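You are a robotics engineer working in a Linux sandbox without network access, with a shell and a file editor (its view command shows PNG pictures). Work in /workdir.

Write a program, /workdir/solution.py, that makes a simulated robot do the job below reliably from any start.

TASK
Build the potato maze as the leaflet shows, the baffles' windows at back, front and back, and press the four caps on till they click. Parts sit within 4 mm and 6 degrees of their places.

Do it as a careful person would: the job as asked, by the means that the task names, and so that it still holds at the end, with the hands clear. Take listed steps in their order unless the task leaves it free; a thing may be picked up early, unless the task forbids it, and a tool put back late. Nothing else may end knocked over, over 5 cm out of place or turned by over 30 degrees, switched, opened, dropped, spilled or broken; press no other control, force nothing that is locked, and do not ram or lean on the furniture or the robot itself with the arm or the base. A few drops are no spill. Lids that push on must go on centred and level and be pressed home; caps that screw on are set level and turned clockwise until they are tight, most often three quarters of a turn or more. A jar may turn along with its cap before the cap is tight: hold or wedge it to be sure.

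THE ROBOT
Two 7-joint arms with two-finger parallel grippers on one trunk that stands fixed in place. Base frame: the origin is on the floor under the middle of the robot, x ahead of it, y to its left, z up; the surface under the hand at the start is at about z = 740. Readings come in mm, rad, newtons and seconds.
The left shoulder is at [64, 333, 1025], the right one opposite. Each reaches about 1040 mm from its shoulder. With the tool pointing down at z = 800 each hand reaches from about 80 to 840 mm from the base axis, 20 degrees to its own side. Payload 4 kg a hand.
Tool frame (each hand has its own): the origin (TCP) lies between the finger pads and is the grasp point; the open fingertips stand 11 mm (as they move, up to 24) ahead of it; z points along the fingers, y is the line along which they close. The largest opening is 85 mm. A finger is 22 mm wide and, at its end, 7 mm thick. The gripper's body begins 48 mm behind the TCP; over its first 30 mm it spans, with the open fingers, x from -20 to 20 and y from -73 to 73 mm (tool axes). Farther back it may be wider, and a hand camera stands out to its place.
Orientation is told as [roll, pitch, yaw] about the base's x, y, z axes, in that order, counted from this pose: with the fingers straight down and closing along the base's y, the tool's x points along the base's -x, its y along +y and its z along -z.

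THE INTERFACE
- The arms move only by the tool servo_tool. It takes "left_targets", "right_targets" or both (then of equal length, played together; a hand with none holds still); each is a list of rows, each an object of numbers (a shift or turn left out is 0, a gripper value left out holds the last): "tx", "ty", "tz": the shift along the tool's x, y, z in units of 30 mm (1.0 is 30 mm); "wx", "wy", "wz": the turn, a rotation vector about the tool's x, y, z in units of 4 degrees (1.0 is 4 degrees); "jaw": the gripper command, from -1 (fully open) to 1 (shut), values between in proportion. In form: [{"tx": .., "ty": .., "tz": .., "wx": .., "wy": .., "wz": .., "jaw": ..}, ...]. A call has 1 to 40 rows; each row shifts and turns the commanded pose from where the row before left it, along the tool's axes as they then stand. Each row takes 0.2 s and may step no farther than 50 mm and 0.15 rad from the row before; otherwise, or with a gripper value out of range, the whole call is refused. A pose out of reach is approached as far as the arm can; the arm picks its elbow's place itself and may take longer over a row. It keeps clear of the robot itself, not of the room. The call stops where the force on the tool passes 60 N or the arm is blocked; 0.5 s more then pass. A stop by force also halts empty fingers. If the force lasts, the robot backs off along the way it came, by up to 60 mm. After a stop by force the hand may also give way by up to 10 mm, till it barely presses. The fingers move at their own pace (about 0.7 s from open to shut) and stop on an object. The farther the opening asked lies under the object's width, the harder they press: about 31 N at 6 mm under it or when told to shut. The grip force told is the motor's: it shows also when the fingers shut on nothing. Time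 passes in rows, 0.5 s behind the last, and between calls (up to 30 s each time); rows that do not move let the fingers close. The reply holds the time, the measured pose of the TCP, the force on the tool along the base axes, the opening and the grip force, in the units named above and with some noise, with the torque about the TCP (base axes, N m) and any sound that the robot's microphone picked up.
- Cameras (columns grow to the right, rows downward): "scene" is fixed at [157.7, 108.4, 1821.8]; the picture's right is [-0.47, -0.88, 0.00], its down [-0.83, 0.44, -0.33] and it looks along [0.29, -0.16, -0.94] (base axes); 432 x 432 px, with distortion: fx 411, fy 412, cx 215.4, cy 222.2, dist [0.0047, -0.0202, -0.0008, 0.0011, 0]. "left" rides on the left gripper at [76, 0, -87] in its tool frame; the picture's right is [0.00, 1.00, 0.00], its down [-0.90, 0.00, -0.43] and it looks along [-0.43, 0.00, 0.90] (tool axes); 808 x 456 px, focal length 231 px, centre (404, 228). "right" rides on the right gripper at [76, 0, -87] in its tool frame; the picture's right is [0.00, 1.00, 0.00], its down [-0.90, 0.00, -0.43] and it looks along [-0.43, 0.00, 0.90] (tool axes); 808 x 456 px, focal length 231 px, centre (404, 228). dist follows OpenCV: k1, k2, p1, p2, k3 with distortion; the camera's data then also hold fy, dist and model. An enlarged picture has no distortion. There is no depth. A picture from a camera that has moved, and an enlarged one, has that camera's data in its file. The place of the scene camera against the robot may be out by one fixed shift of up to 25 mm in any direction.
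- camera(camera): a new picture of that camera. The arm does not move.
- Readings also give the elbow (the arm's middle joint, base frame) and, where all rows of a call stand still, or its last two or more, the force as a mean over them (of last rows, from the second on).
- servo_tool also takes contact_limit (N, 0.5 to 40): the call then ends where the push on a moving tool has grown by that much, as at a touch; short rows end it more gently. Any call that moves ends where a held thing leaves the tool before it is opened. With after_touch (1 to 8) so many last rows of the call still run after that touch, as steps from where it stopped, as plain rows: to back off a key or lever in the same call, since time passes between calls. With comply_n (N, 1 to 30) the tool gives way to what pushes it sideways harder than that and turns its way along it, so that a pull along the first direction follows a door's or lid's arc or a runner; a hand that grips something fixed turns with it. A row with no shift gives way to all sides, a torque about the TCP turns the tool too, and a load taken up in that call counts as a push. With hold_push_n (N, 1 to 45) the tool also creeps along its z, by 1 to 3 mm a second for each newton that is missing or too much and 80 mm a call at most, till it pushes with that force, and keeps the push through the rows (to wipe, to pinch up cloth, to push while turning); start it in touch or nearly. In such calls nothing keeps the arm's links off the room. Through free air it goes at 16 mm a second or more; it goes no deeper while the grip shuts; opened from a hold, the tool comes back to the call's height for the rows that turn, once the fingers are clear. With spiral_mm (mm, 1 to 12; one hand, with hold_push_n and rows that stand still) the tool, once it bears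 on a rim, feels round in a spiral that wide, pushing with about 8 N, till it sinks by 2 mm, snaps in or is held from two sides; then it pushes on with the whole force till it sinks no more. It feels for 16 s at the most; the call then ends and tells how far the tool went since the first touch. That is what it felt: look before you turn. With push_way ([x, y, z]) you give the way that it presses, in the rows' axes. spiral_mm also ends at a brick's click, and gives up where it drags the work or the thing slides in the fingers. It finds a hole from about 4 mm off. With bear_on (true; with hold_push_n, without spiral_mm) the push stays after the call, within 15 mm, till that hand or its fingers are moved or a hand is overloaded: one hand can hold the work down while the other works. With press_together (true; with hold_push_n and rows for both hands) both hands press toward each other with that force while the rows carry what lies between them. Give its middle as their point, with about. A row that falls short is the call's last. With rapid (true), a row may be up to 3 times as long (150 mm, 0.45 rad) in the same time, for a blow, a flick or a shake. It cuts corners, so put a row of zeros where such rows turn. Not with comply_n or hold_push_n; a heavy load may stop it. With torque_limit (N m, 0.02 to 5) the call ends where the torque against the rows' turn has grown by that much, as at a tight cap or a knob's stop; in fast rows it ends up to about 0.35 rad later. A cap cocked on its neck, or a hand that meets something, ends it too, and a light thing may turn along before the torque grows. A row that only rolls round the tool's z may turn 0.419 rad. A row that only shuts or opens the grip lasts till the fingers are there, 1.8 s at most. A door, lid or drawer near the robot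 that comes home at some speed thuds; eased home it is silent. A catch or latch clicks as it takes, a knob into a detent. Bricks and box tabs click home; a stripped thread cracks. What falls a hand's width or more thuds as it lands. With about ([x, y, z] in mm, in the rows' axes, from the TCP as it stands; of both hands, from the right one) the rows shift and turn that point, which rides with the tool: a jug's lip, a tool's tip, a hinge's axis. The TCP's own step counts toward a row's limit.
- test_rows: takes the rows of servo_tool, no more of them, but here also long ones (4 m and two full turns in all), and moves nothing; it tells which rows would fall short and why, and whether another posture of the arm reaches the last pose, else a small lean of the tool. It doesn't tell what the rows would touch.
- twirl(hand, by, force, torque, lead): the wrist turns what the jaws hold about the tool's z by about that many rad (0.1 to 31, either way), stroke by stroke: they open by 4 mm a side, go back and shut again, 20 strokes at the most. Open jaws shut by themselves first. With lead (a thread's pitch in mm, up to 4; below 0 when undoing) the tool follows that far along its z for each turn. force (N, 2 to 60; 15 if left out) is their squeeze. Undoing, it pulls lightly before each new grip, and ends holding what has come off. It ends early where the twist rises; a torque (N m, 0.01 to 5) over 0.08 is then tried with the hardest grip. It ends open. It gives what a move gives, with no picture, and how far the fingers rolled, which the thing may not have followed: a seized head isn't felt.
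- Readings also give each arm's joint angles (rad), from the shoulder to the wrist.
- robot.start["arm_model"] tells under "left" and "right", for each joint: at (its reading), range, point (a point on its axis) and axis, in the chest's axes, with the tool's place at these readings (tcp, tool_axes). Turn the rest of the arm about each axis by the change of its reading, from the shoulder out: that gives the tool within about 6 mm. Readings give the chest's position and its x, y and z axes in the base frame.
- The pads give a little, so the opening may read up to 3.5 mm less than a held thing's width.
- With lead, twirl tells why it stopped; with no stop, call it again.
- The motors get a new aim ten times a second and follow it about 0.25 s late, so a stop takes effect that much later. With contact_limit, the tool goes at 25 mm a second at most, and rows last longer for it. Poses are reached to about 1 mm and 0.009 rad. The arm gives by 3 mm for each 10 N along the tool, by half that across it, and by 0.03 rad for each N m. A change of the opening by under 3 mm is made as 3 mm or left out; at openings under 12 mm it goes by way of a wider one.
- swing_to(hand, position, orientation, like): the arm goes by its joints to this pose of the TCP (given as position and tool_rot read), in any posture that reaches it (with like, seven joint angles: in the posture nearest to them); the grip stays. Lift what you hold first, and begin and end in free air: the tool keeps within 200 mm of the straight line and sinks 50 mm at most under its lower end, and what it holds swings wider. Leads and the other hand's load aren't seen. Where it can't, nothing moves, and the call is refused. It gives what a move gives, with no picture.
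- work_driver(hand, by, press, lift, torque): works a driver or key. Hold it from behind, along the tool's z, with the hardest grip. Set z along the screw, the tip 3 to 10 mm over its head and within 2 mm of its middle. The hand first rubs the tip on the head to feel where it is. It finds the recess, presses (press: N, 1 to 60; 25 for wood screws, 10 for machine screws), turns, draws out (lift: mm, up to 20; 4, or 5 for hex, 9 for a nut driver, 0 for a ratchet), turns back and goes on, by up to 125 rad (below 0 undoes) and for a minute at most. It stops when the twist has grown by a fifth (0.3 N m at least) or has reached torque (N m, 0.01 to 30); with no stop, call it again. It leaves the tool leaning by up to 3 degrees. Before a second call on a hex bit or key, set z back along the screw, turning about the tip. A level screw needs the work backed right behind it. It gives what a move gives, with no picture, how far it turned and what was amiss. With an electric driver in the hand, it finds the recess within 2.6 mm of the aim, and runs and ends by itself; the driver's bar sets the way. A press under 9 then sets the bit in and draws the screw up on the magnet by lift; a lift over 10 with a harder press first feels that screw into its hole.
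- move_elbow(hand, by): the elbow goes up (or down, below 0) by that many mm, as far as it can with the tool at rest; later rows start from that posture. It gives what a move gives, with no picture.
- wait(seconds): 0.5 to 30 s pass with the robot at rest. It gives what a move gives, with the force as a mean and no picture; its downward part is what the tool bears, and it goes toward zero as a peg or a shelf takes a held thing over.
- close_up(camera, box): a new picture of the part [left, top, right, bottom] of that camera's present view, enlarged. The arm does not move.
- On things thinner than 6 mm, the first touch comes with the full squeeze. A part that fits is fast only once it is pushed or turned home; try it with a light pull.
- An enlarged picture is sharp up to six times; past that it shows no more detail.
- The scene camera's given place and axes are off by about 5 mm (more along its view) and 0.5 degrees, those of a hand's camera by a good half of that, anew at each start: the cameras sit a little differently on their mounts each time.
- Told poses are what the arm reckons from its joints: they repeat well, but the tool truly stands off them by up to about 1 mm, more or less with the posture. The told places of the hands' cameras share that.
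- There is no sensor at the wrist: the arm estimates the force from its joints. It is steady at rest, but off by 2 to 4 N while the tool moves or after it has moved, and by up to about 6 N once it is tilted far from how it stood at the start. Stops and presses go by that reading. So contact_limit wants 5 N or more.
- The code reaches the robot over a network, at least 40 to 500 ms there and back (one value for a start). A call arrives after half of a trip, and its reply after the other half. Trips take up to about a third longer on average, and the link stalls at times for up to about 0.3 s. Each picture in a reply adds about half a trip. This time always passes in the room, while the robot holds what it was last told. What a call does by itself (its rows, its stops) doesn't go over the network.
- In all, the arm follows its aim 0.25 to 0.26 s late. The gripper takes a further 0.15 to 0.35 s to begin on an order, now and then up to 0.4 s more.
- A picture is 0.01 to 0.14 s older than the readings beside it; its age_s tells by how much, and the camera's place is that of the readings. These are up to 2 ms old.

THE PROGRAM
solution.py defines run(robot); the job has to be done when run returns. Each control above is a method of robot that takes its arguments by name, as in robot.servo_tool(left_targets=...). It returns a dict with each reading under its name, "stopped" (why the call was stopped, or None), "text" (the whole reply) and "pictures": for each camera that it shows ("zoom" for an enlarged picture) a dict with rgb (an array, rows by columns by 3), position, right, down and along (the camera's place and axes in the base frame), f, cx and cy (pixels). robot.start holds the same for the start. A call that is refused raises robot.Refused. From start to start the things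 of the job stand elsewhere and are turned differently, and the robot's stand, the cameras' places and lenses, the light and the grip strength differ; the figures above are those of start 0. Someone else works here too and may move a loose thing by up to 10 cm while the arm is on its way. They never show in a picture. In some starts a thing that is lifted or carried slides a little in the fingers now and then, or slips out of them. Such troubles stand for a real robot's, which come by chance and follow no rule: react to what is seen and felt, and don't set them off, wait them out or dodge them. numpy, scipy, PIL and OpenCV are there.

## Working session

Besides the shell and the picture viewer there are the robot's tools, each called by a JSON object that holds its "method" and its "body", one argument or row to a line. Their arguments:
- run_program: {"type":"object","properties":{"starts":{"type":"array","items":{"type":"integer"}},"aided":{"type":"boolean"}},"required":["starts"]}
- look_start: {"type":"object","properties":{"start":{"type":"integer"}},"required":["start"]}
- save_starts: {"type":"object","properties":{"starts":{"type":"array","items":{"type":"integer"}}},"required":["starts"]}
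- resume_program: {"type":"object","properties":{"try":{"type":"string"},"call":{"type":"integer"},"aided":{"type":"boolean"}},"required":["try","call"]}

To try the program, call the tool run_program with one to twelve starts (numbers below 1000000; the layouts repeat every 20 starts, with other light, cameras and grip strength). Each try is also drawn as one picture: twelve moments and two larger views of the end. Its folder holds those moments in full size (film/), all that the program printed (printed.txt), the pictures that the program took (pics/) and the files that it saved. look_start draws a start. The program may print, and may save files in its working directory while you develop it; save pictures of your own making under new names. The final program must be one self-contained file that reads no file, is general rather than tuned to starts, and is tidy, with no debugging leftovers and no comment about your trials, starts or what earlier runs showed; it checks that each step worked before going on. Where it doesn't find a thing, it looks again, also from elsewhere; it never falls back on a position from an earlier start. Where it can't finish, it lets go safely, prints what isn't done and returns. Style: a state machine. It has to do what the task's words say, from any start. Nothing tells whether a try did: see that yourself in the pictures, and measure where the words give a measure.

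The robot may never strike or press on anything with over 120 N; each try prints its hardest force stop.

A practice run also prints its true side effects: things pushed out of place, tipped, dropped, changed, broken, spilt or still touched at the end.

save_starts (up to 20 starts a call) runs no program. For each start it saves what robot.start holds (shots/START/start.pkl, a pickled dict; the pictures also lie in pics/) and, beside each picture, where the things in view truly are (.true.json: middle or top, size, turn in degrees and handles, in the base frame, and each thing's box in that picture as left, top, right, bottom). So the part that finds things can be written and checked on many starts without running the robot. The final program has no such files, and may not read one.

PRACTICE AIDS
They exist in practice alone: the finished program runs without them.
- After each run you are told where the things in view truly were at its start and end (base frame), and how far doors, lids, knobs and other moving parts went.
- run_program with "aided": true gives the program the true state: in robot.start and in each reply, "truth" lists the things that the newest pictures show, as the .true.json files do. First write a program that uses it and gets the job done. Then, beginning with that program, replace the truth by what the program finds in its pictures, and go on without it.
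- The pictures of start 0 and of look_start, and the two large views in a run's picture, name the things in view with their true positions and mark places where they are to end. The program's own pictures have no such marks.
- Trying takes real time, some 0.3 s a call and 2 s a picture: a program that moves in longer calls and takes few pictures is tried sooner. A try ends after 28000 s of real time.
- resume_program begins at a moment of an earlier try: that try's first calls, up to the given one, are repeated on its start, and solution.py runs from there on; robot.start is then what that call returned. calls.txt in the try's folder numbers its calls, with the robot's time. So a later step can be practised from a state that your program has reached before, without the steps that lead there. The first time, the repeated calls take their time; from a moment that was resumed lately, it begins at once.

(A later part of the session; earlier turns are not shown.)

View /workdir/v/a.png

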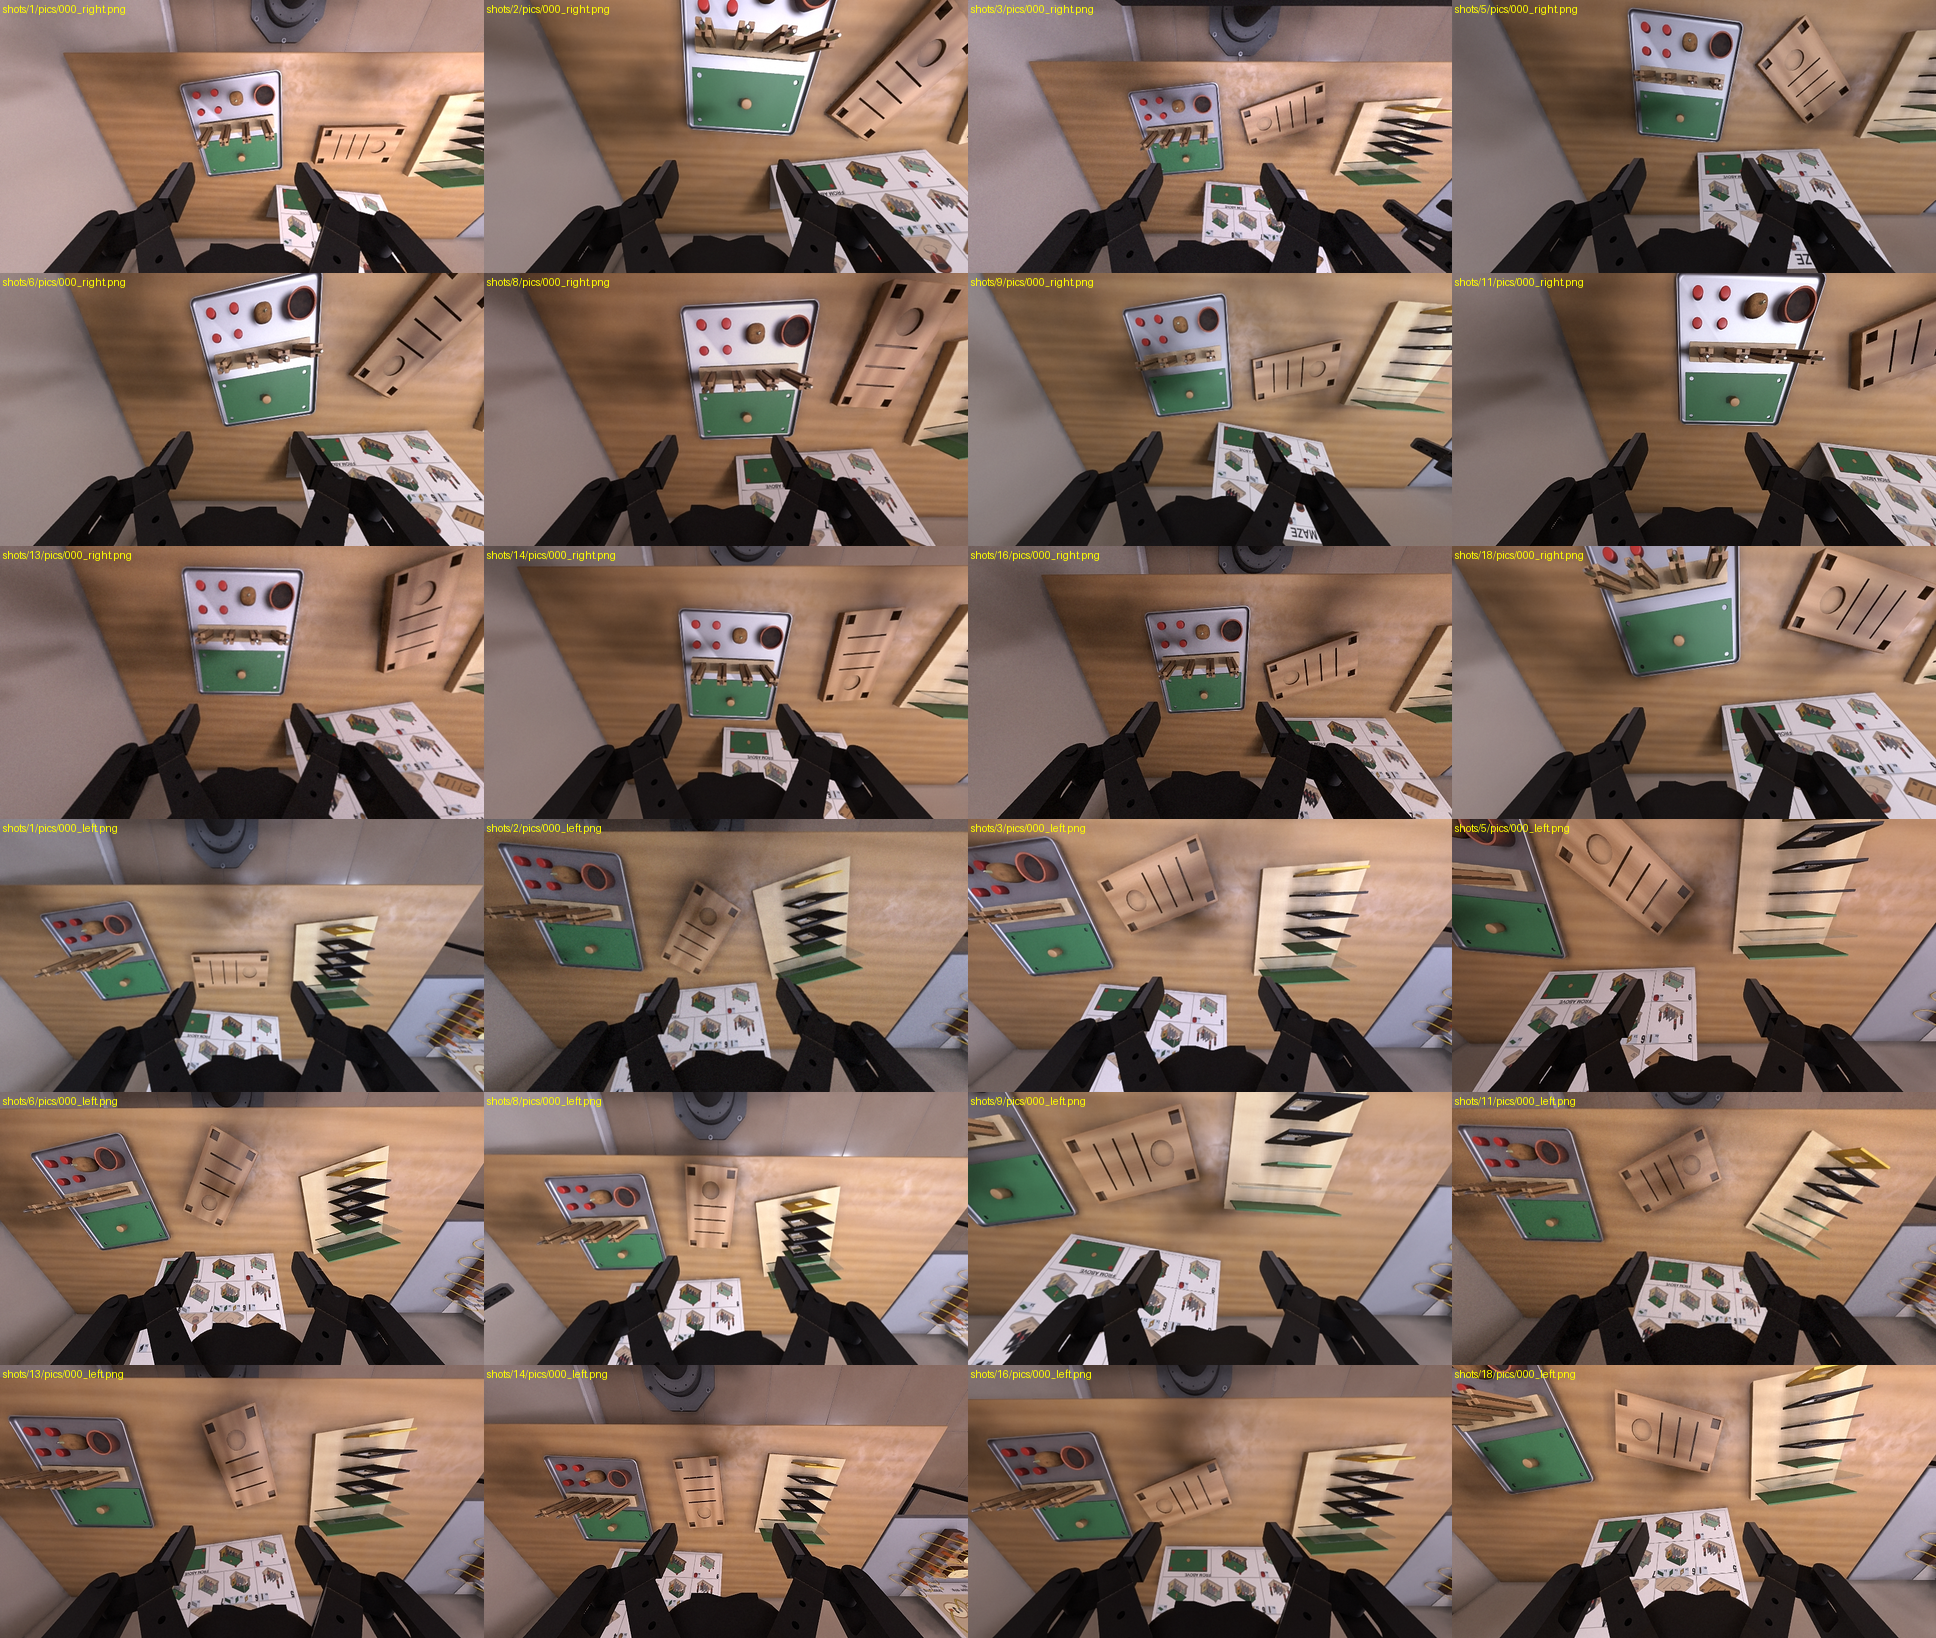

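```bash
cd /workdir && ls -la . src dev runs shots/0 shots/0/pics
```

```text
.:
total 60
drwxr-xr-x 10 agent agent  4096 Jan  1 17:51 .
drwxr-xr-x 22 root  root   4096 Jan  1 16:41 ..
drwxr-xr-x  2 agent agent  4096 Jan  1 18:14 __pycache__
drwxr-xr-x  2 agent agent  4096 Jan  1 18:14 dev
drwxr-xr-x  2 agent agent  4096 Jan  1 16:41 pics
drwxr-xr-x 13 agent agent  4096 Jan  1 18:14 runs
drwxr-xr-x 22 agent agent  4096 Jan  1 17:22 shots
-rw-r--r--  1 agent agent 15567 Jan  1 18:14 solution.py
drwxr-xr-x  2 agent agent  4096 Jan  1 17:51 src
drwxr-xr-x  3 agent agent  4096 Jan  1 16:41 start0
drwxr-xr-x  2 agent agent  4096 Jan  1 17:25 v

dev:
total 72
drwxr-xr-x  2 agent agent  4096 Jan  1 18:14 .
drwxr-xr-x 10 agent agent  4096 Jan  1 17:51 ..
-rwxr-xr-x  1 agent agent   178 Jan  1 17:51 build.sh
-rw-r--r--  1 agent agent  2284 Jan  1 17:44 cal1.py
-rw-r--r--  1 agent agent  2323 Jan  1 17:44 core.py
-rw-r--r--  1 agent agent  2152 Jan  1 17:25 lib0.py
-rw-r--r--  1 agent agent   675 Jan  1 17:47 m1.py
-rw-r--r--  1 agent agent  1351 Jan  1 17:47 meas.py
-rw-r--r--  1 agent agent   649 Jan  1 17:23 mont.py
-rw-r--r--  1 agent agent 11984 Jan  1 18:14 sol.py
-rw-r--r--  1 agent agent  1751 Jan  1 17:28 vis.py
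-rw-r--r--  1 agent agent  2179 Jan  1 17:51 x1.py
-rw-r--r--  1 agent agent  3815 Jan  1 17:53 x2.py
-rw-r--r--  1 agent agent  2226 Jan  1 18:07 x3.py
-rw-r--r--  1 agent agent  2632 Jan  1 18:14 x4.py
-rw-r--r--  1 agent agent   951 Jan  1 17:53 xlib.py

runs:
total 52
drwxr-xr-x 13 agent agent 4096 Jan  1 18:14 .
drwxr-xr-x 10 agent agent 4096 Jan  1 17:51 ..
drwxr-xr-x  3 agent agent 4096 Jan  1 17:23 002_start1
drwxr-xr-x  4 agent agent 4096 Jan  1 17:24 003_start7
drwxr-xr-x  4 agent agent 4096 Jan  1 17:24 004_start7
drwxr-xr-x  4 agent agent 4096 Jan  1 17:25 005_start7
drwxr-xr-x  4 agent agent 4096 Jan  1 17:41 006_start7
drwxr-xr-x  4 agent agent 4096 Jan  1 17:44 007_start7
drwxr-xr-x  4 agent agent 4096 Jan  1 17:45 008_start7
drwxr-xr-x  4 agent agent 4096 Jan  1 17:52 009_start7
drwxr-xr-x  4 agent agent 4096 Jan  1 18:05 010_start7
drwxr-xr-x  4 agent agent 4096 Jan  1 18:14 011_start7
drwxr-xr-x  4 agent agent 4096 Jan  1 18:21 012_start7

shots/0:
total 2724
drwxr-xr-x  3 agent agent    4096 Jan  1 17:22 .
drwxr-xr-x 22 agent agent    4096 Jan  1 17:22 ..
drwxr-xr-x  2 agent agent    4096 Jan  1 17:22 pics
-rw-r--r--  1 agent agent 2775348 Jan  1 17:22 start.pkl

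shots/0/pics:
total 1388
drwxr-xr-x 2 agent agent   4096 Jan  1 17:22 .
drwxr-xr-x 3 agent agent   4096 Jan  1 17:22 ..
-rw-r--r-- 1 agent agent    192 Jan  1  1970 000_left.json
-rw-r--r-- 1 agent agent 587901 Jan  1  1970 000_left.png
-rw-r--r-- 1 agent agent   2747 Jan  1  1970 000_left.true.json
-rw-r--r-- 1 agent agent    194 Jan  1  1970 000_right.json
-rw-r--r-- 1 agent agent 547005 Jan  1  1970 000_right.png
-rw-r--r-- 1 agent agent   2600 Jan  1  1970 000_right.true.json
-rw-r--r-- 1 agent agent    274 Jan  1  1970 000_scene.json
-rw-r--r-- 1 agent agent 249262 Jan  1  1970 000_scene.png
-rw-r--r-- 1 agent agent   2744 Jan  1  1970 000_scene.true.json

src:
total 28
drwxr-xr-x  2 agent agent 4096 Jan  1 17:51 .
drwxr-xr-x 10 agent agent 4096 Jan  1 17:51 ..
-rw-r--r--  1 agent agent 1060 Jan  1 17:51 a_head.py
-rw-r--r--  1 agent agent 2435 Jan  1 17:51 b_geom.py
-rw-r--r--  1 agent agent 2717 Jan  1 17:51 c_pic.py
-rw-r--r--  1 agent agent 5772 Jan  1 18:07 d_hand.py
```

```bash
cd /workdir && cat src/a_head.py src/b_geom.py src/c_pic.py src/d_hand.py
```

```text
"""Builds the potato maze with two arms, guided by the hand cameras."""
import cv2
import numpy as np
from scipy.optimize import least_squares
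from scipy.spatial.transform import Rotation

# The robot (mm, rad).
SHOULDERS = {"left": np.array([62.0, 332.0, 1025.0]), "right": np.array([62.0, -332.0, 1025.0])}
ARM_LENGTH, WRIST_TO_TCP = 735.0, 309.5
POINTING_DOWN = np.diag([-1.0, 1.0, -1.0])
CAMERA_PLACE = np.array([76.0, 0.0, -87.0])
CAMERA_AXES = np.array([[0.0, 1.0, 0.0], [-0.9035, 0.0, -0.4287], [-0.4287, 0.0, 0.9035]]).T
WIDEST_TWIST = np.radians(155)
UP = np.array([0.0, 0.0, 1.0])
TABLE = 740.0

# The kit (mm). The maze's frame lies in the middle of the base's top: the pot is at -x, the back at +y.
BASE_SIZE = (244.0, 134.0, 24.0)
CORNERS = [(-105.0, 50.0), (105.0, 50.0), (105.0, -50.0), (-105.0, -50.0)]
SOCKET_WIDTH, SOCKET_DEPTH = 20.0, 18.0
SLOTS, SLOT_SIZE, SLOT_DEPTH = (-18.0, 23.0, 64.0), (4.4, 90.6), 14.0
RECESS_X, RECESS_RADIUS = -60.6, 23.3
POST_WIDTH, POST_HEIGHT, PIN_HEIGHT, GROOVE_WIDTH, CORE_WIDTH = 19.6, 108.0, 16.0, 4.8, 10.0


# ---------------------------------------------------------------- geometry

def spin(vector):
    return Rotation.from_rotvec(vector).as_matrix()


def turn(angle):
    return spin([0.0, 0.0, angle])


def wrap(angle, period=2 * np.pi):
    return (angle + period / 2) % period - period / 2


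def heading(vector):
    return float(np.arctan2(vector[1], vector[0]))


def flat_distance(a, b):
    return float(np.hypot(a[0] - b[0], a[1] - b[1]))


class Frame:
    """A rigid pose: a place and three axes."""

    def __init__(self, place, axes=np.eye(3)):
        self.place = np.array(place, float)
        self.axes = turn(axes) if np.isscalar(axes) else np.array(axes, float)

    @property
    def yaw(self):
        return heading(self.axes[:, 0])

    def __matmul__(self, other):
        return Frame(self.at(other.place), self.axes @ other.axes)

    def inverse(self):
        return Frame(-self.axes.T @ self.place, self.axes.T)

    def at(self, points):
        return np.asarray(points, float) @ self.axes.T + self.place

    def local(self, points):
        return (np.asarray(points, float) - self.place) @ self.axes

    def raised(self, height):
        return Frame(self.place + height * UP, self.axes)

    def moved(self, x=0.0, y=0.0, z=0.0, yaw=0.0):
        return self @ Frame([x, y, z], yaw)

    def carry(self, edges):
        return np.hstack([self.at(edges[:, :3]), edges[:, 3:] @ self.axes.T])


def tool_pose(place, yaw):
    return Frame(place, turn(yaw) @ POINTING_DOWN)


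# An outline is an array of rows: a point on an edge and the edge's direction there.

def line(start, end, step=2.0, trim=1.0):
    start, end = np.array(start, float), np.array(end, float)
    length = np.linalg.norm(end - start)
    way = (end - start) / length
    count = max(2, int((length - 2 * trim) / step) + 1)
    return np.hstack([start + np.linspace(trim, length - trim, count)[:, None] * way, np.tile(way, (count, 1))])


def rectangle(x, y, length, width, z=0.0, step=2.0):
    corners = [(x + a * length / 2, y + b * width / 2, z) for a, b in ((-1, -1), (1, -1), (1, 1), (-1, 1))]
    return np.vstack([line(corners[k - 1], corners[k], step) for k in range(4)])


def circle(x, y, radius, z=0.0, count=36):
    angle = np.arange(count) * 2 * np.pi / count
    cos, sin, zero = np.cos(angle), np.sin(angle), np.zeros(count)
    return np.stack([x + radius * cos, y + radius * sin, zero + z, -sin, cos, zero], 1)


# ---------------------------------------------------------------- pictures

class Picture:
    """A picture from a hand camera, with the camera's pose corrected by its calibrated mount."""

    def __init__(self, data, mount):
        self.rgb = np.ascontiguousarray(data["rgb"])
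        self.focal, self.centre = data["f"], np.array([data["cx"], data["cy"]])
        axes = np.array([data["right"], data["down"], data["along"]]).T
        self.told = Frame(data["position"], Rotation.from_matrix(axes).as_matrix())
        self.log = np.log(cv2.GaussianBlur(self.rgb.astype(np.float32), (0, 0), 0.9) + 12.0)
        self.remount(mount)

    def remount(self, mount):
        self.camera = self.told @ Frame(mount[:3], spin(mount[3:]))

    def project(self, points):
        seen = self.camera.local(points)
        return self.centre + self.focal * seen[..., :2] / np.maximum(seen[..., 2:], 1.0)

    def sample(self, pixels, image):
        grid = (pixels - 0.5).astype(np.float32)
        return cv2.remap(image, grid[..., 0], grid[..., 1], cv2.INTER_LINEAR, borderMode=cv2.BORDER_REPLICATE)

    def inside(self, pixels, margin=0.0):
        size = np.array(self.rgb.shape[1::-1])
        return np.all((pixels > margin) & (pixels < size - margin), axis=-1)

    def find_edges(self, outline, reach, polarity=0):
        """The strongest edge within reach (mm) of each outline point: its pixel, normal and validity."""
        pixels = self.project(outline[:, :3])
        along = self.project(outline[:, :3] + 0.1 * outline[:, 3:]) - pixels
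        along /= np.linalg.norm(along, axis=1, keepdims=True) + 1e-9
        normals = np.stack([-along[:, 1], along[:, 0]], 1)
        span = max(2.0, reach * self.focal / np.median(self.camera.local(outline[:, :3])[:, 2]))
        steps = np.arange(-span - 1, span + 1.01, 0.5)
        rays = pixels[:, None] + steps[None, :, None] * normals[:, None]
        profile = np.mean([self.sample(rays + k * along[:, None], self.log) for k in range(-2, 3)], 0)
        slope = profile[:, 2:] - profile[:, :-2]
        slope = polarity * slope.mean(2) if polarity else np.linalg.norm(slope, axis=2) / np.sqrt(3)
        peak = np.argmax(slope[:, 1:-1], 1) + 1
        before, best, after = (slope[np.arange(len(peak)), peak + k] for k in (-1, 0, 1))
        offset = steps[peak + 1] + 0.25 * (before - after) / np.minimum(before - 2 * best + after, -1e-6)
        valid = (best >= before) & (best >= after) & (best > 0.02) & self.inside(pixels, 3)
        return pixels + offset[:, None] * normals, normals, valid

    def misses(self, outline, found):
        pixels, normals, valid = found
        return ((self.project(outline[:, :3]) - pixels) * normals).sum(1)[valid]


# ---------------------------------------------------------------- one hand

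class Setback(Exception):
    """A step did not work as it should."""


class Link:
    """The robot, with its newest readings."""

    def __init__(self, robot):
        self.robot = robot
        self.readings = dict(robot.start)

    def call(self, tool, **arguments):
        reply = getattr(self.robot, tool)(**arguments)
        self.readings.update(reply)
        return reply


class Hand:
    """One arm with its gripper and camera. The fingers always point down."""

    def __init__(self, link, side):
        self.link, self.side = link, side
        self.shoulder = SHOULDERS[side]
        self.mount = np.zeros(6)
        self.forget_aim()

    def reading(self, name):
        return np.array(self.link.readings[f"{self.side}_{name}"], float)

    @property
    def pose(self):
        axes = Rotation.from_euler("xyz", self.reading("tool_rot")).as_matrix()
        return Frame(self.reading("position"), axes @ POINTING_DOWN)

    @property
    def width(self):
        return float(self.reading("gripper_width"))

    def twist(self, pose):
        """The wrist's turn at a pose: 0 with the camera away from the shoulder. It cannot pass half a turn."""
        return wrap(pose.yaw - heading(pose.place - self.shoulder))

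    def present_twist(self):
        joint = self.reading("joint angles")[6] * (-1 if self.side == "left" else 1)
        return joint + wrap(self.twist(self.aim) - joint)

    def spare_reach(self, place):
        return ARM_LENGTH - np.linalg.norm(np.asarray(place) + WRIST_TO_TCP * UP - self.shoulder)

    def path(self, stops, speed):
        """Poses 0.2 s apart that lead through the stops, easing in and out of each leg."""
        poses, start = [], self.aim
        yaw = heading(start.place - self.shoulder) + self.present_twist()
        for stop in stops:
            end_yaw = heading(stop.place - self.shoulder) + self.twist(stop)
            lean = Rotation.from_matrix((turn(end_yaw - yaw) @ start.axes).T @ stop.axes).as_rotvec()
            length = max(np.linalg.norm(stop.place - start.place) / (0.2 * speed),
                         (abs(end_yaw - yaw) + np.linalg.norm(lean)) / 0.145)
            weights = np.ones(max(1, int(np.ceil(length))))
            if length > 2:
                weights = np.r_[0.4, 0.7, weights[2:], 0.7, 0.4]
            for share in np.cumsum(weights) / weights.sum():
                axes = turn(share * (end_yaw - yaw)) @ start.axes @ spin(share * lean)
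                poses.append(Frame(start.place + share * (stop.place - start.place), axes))
            start, yaw = stop, end_yaw
        return poses

    def forget_aim(self):
        self.aim, self.doubt = self.pose, np.diag([4.0] * 3 + [1e-4] * 3)

    def review_aim(self, shift):
        """Rows add up on the robot's commanded pose, which is not told: a Kalman filter keeps track of it."""
        lever = np.eye(6)
        lever[:3, 3:] = np.cross(shift, np.eye(3))
        doubt = lever @ self.doubt @ lever.T + np.diag([0.005] * 3 + [1e-8] * 3)
        pose = self.pose
        error = np.r_[pose.place - self.aim.place, Rotation.from_matrix(pose.axes @ self.aim.axes.T).as_rotvec()]
        spread = doubt + np.diag([0.16] * 3 + [6e-6, 6e-6, 1.2e-5])
        if error @ np.linalg.solve(spread, error) > 50:
            self.forget_aim()
            return
        gain = doubt @ np.linalg.inv(spread)
        change = gain @ error
        self.aim = Frame(self.aim.place + change[:3], spin(change[3:]) @ self.aim.axes)
        self.doubt = doubt - gain @ doubt

    def servo(self, rows, **options):
        return self.link.call("servo_tool", **{f"{self.side}_targets": rows}, **options)

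    def go(self, *stops, speed=200.0, opening=None, **options):
        """Moves through the stops. Returns why the arm stopped early, or None."""
        poses, origin = self.path(stops, speed), self.aim.place
        for first in range(0, len(poses), 40):
            rows = []
            for pose in poses[first:first + 40]:
                step = self.aim.inverse() @ pose
                values = np.r_[step.place / 30.0, Rotation.from_matrix(step.axes).as_rotvec() / np.radians(4)]
                rows.append(dict(zip(("tx", "ty", "tz", "wx", "wy", "wz"), values.tolist())))
                self.aim = pose
            if opening is not None:
                rows[0]["jaw"] = 1 - opening / 42.5
            stopped = self.servo(rows, **options)["stopped"]
            if stopped:
                self.forget_aim()
                return stopped
        self.review_aim(self.aim.place - origin)
        return None

    def jaws(self, opening):
        self.servo([{"jaw": 1 - opening / 42.5}])
        return self.width

    def look(self, points=None, margin=6.0):
        """A picture, enlarged as far as it still shows the points."""
        if points is None:
            return Picture(self.link.call("camera", camera=self.side)["pictures"][self.side], self.mount)
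        camera = self.pose @ Frame(CAMERA_PLACE, CAMERA_AXES) @ Frame(self.mount[:3], spin(self.mount[3:]))
        seen = camera.local(np.reshape(points, (-1, 3)))
        size = np.array([808.0, 456.0])
        pixels = np.clip(size / 2 + 231.0 * seen[:, :2] / np.maximum(seen[:, 2:], 1.0), 0, size)
        low, high = pixels.min(0) - margin, pixels.max(0) + margin
        share = max(1 / 6, ((high - low) / size).max())
        if share > 0.9:
            return self.look()
        half = share * size / 2
        middle = np.clip((low + high) / 2, half, size - half)
        box = np.round(np.r_[middle - half, middle + half]).astype(int).tolist()
        return Picture(self.link.call("close_up", camera=self.side, box=box)["pictures"]["zoom"], self.mount)
```

```bash
cd /workdir && cat dev/build.sh dev/xlib.py dev/x2.py dev/vis.py dev/meas.py
```

```text
#!/bin/bash
cd /workdir; cat src/*.py > solution.py; cp solution.py dev/sol.py; if [ -n "$1" ]; then cat "$@" >> solution.py; fi; python3 -m py_compile solution.py && echo built

np.set_printoptions(precision=2,suppress=True)
def BASE():
    return np.vstack([rectangle(x,y,20,20) for x,y in CORNERS]+[rectangle(x,0,*SLOT_SIZE) for x in SLOTS]+[circle(RECESS_X,0,RECESS_RADIUS)])
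def fitbase(p,b):
    E=BASE(); x=np.zeros(3)
    for r in (2,1,.5):
        F=lambda x:b.moved(x[0],x[1],0,x[2]/100).carry(E)
        f=p.find_edges(F(x),r,1)
        x=least_squares(lambda y:p.misses(F(y),f),x,loss='cauchy',f_scale=.7).x
    print('   base shift',x,(abs(p.misses(F(x),f))<.7).sum()); return b.moved(x[0],x[1],0,x[2]/100)
def err(h,T):
    m=h.pose; return m.place-T.place, Rotation.from_matrix(m.axes@T.axes.T).as_rotvec()*1000
def st(h,tag,T):
    print(tag,err(h,T)[0],'F',h.reading('contact_force'),'w',h.width,[l[-90:] for l in h.link.readings['text'].split('\n') if not l.startswith(('left_','right_','chest','clock','stopped in row 1 (left hand): the force','stopped in row 1 (right hand): the force','left j','right j'))])
def pick(h,T,opening,tag,up=130,hover=70,shut=0):
    h.go(Frame([*T.place[:2],max(h.aim.place[2],T.place[2]+hover)],T.axes),T.raised(hover),opening=opening); h.look(T.at([[-60,-60,30],[60,60,30],[60,-60,0]]))
    h.go(T,speed=80); h.jaws(shut); st(h,tag+' grip',T)
    h.go(T.raised(25),speed=60); h.go(T.raised(up)); h.look(h.pose.at([[-30,-30,0],[50,30,0],[45,0,100]]))
def put(h,G,depth,tag,opening,push=12,pts=None):
    h.go(Frame([*G.place[:2],h.aim.place[2]],G.axes),G.raised(15)); h.look(pts)
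    h.go(G.raised(3),speed=40); h.look(G.at([[-30,-30,0],[50,30,0],[45,0,100]]))
    h.go(G.raised(-depth-4),contact_limit=7); st(h,tag+' down',G)
    if h.pose.place[2]>G.place[2]-depth+2.5:
        h.servo([{'tx':0}]*3,hold_push_n=push,spiral_mm=4); h.aim=h.pose; st(h,tag+' spiral',G)
    h.jaws(opening); h.go(h.aim.raised(70),speed=100); h.look(pts)
def good(h,p,yaws): return min((tool_pose(p,y) for y in yaws),key=lambda T:abs(abs(h.twist(T))-1.5))
def run(robot):
    L=Link(robot); l,r=Hand(L,'left'),Hand(L,'right'); rad=np.radians
    l.mount=np.array([-0.94,3.54,0.03,.00577,.00748,-.00584]); r.mount=np.array([-3.71,-0.27,-4.96,.0005,-.0011,-.0025])
    b=Frame([455.04,59.48,764],rad(-13.515)); br=Frame([454.62,59.5,765.0],rad(-13.4))
    parkl=tool_pose([430,450,1000],1.5); parkr=tool_pose([450,-400,1000],-1.5)
    l.go(parkl); pts=b.at(BASE()[:,:3]); top=np.vstack([pts,pts+100*UP])
    pick(r,tool_pose([356.8,-152.2,788],rad(-10)),70,'pot',shut=48)
    put(r,tool_pose(br.at([RECESS_X,0,43]),rad(-10)),4,'pot',68,pts=pts)
    r.go(r.aim.raised(60))
    pick(r,tool_pose([362,-224.6,784],rad(-10)),55,'potato',shut=31)
    put(r,tool_pose(br.at([RECESS_X,0,39+33]),rad(-10)),20,'potato',52,pts=pts)
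    r.go(r.aim.raised(60),parkr)
    rack=Frame([493.6,345.4,747],rad(-9))
    for k in range(3):
        pick(l,tool_pose(rack.at([-80+40*k,0,96]),rad(81)),24,f'baffle{k}',up=150)
        b=b; G=tool_pose(b.at([SLOTS[k],0,96]),b.yaw+(np.pi/2 if k==1 else -np.pi/2))
        put(l,G,14,f'baffle{k}',16,pts=pts)
    l.go(l.aim.raised(50),parkl)
    for k,(c,p) in enumerate(zip(CORNERS,([436.8,-151.1],[440.6,-205],[444.4,-258.8],[448.2,-312.7]))):
        pick(r,tool_pose([*p,855],rad(-86)),40,f'post{k}',up=135)
        put(r,good(r,br.at([*c,105]),br.yaw+np.arange(4)*np.pi/2),18,f'post{k}',32,pts=pts)
    r.go(r.aim.raised(50),parkr)
    for tag,x,c,yaw in (('window',-120,(105,0),np.pi/2),('short',40,(-105,0),np.pi/2),('long',120,(2.5,50),0),('pane',80,(2.5,-50),0)):
        G=good(l,b.at([*c,90+85]),[b.yaw+yaw,b.yaw+yaw+np.pi]); dx=G.local(b.at([0,c[1],0]))[0] if yaw==0 else 0
        pick(l,tool_pose(rack.at([x,0,85]),rad(81)).moved(x=-dx),24,tag,up=150)
        put(l,G,90,tag,14,pts=top)
    l.go(l.aim.raised(50),parkl)
    lid=Frame([552.14,-224.43,745],rad(-85.87))
    pick(r,tool_pose(lid.at([0,0,31]),lid.yaw),40,'lid',up=170)
    put(r,good(r,br.at([0,0,106+31]),[br.yaw,br.yaw+np.pi]),16,'lid',40,pts=top)
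    for k,(c,p) in enumerate(zip(CORNERS,([392.8,-279.7],[396.3,-329.6],[353,-282.5],[356.4,-332.4]))):
        pick(r,tool_pose([*p,772],rad(-86)),40,f'cap{k}',up=170)
        G=good(r,br.at([*c,106+27]),br.yaw+np.arange(4)*np.pi/2); h=r
        h.go(Frame([*G.place[:2],h.aim.place[2]],G.axes),G.raised(20)); h.look(br.at([[c[0]-25,c[1]-25,94],[c[0]+25,c[1]+25,130]]))
        h.go(G.raised(3),speed=40); h.look(br.at([[c[0]-25,c[1]-25,94],[c[0]+25,c[1]+25,130]]))
        h.go(G.raised(-16),contact_limit=7); st(h,'cap down',G)
        for n in (10,20,30,42):
            h.servo([{'tx':0}]*4,hold_push_n=n); h.aim=h.pose; st(h,f'cap push {n}',G)
            if 'click' in L.readings['text']: break
        h.jaws(34); h.go(h.aim.raised(40),speed=100); h.look(br.at([[c[0]-25,c[1]-25,94],[c[0]+25,c[1]+25,130]]))
    r.go(r.aim.raised(50),parkr)
    r.look(top)
import numpy as np, cv2, json, pickle, glob
def load(path):
    d=json.load(open(path.replace('.png','.json')))
    d['rgb']=cv2.imread(path)[:,:,::-1].copy(); return d
def proj(pic,P):
    P=np.asarray(P,float)-pic['position']
    z=P@np.array(pic['along'])
    return np.stack([pic['cx']+pic['f']*(P@np.array(pic['right']))/z, pic['cy']+pic['f']*(P@np.array(pic['down']))/z],-1)
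def back(pic,uv,z):
    uv=np.asarray(uv,float)
    d=np.array(pic['along'])+((uv[...,0:1]-pic['cx'])/pic['f'])*np.array(pic['right'])+((uv[...,1:2]-pic['cy'])/pic['f'])*np.array(pic['down'])
    return pic['position']+d*((z-pic['position'][2])/d[...,2:3])
def ortho(pic,o,ex,ey,xr,yr,s):
    X,Y=np.meshgrid(np.arange(xr[0],xr[1],s),np.arange(yr[1],yr[0],-s))
    P=np.array(o)+X[...,None]*np.array(ex)+Y[...,None]*np.array(ey)
    uv=proj(pic,P).astype(np.float32)
    return cv2.remap(pic['rgb'],uv[...,0]-0.5,uv[...,1]-0.5,cv2.INTER_CUBIC)
def grid(im,xr,yr,s,g=10):
    im=im.copy()
    for x in range(int(np.ceil(xr[0]/g))*g,int(xr[1]),g):
        u=int(round((x-xr[0])/s)); cv2.line(im,(u,0),(u,8),(255,255,0),1); cv2.putText(im,str(x),(u-10,20),0,0.35,(255,255,0),1)
        for y in range(int(np.ceil(yr[0]/g))*g,int(yr[1]),g):
            v=int(round((yr[1]-y)/s)); cv2.circle(im,(u,v),1,(0,255,255),-1)
    for y in range(int(np.ceil(yr[0]/g))*g,int(yr[1]),g):
        v=int(round((yr[1]-y)/s)); cv2.putText(im,str(y),(2,v+4),0,0.35,(255,255,0),1)
    return im
def save(p,im): cv2.imwrite(p,np.ascontiguousarray(im[:,:,::-1]))
def truth(s):
    T={}
    for c in ['scene','left','right']:
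        for t in json.load(open(f'/workdir/shots/{s%20}/pics/000_{c}.true.json'))['things']:
            T[(t['name'],tuple(t['centre']))]=t
    return list(T.values())
import sys; sys.path.insert(0,'dev')
from core import *; from vis import load,save,grid; import glob
np.set_printoptions(precision=2,suppress=True)
ML=np.array([-0.94,3.54,0.03,.00577,.00748,-.00584]); MR=np.array([-3.71,-0.27,-4.96,.0005,-.0011,-.0025])
def P(run,n,m): return Picture(load(glob.glob(f'runs/{run:03d}_*/pics/{n:03d}_*.png')[0]),m)
def ray(p,uv): d=p.axes@np.r_[(np.array(uv)-p.c)/p.f,1]; return d/np.linalg.norm(d)
def tri(*a):
    A=0;b=0
    for p,uv in a:
        d=ray(p,uv);M=np.eye(3)-np.outer(d,d);A=A+M;b=b+M@p.eye
    X=np.linalg.solve(A,b);return X,[p.project(X)-uv for p,uv in a]
def orth(p,o,ex,ey,xr,yr,s,g=5):
    X,Y=np.meshgrid(np.arange(xr[0],xr[1],s),np.arange(yr[1],yr[0],-s))
    return grid(p.sample(p.project(np.array(o)+X[...,None]*np.array(ex)+Y[...,None]*np.array(ey)),p.rgb),xr,yr,s,g)
def fit(pics,model,x,reaches=(12,8,5,3,2),pol=0,show=None):
    x=np.array(x,float)
    for r in reaches:
        obs=[find_edges(p,model(x),r,pol) for p in pics]
        f=lambda y:np.concatenate([((p.project(model(y)[:,:3])-q)*n).sum(1)[ok] for p,(q,n,ok,b) in zip(pics,obs)]+[(y-x)*0.05])
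        x=least_squares(f,x,loss='cauchy',f_scale=r/4).x
    return x,np.median(abs(f(x)))
def place(E,x,y,z,yaw): R=turn(np.radians(yaw)); return np.hstack([E[:,:3]@R.T+[x,y,z],E[:,3:]@R.T])
def sc(E,a,b): return E*[a,b,1,1,1,1]
```

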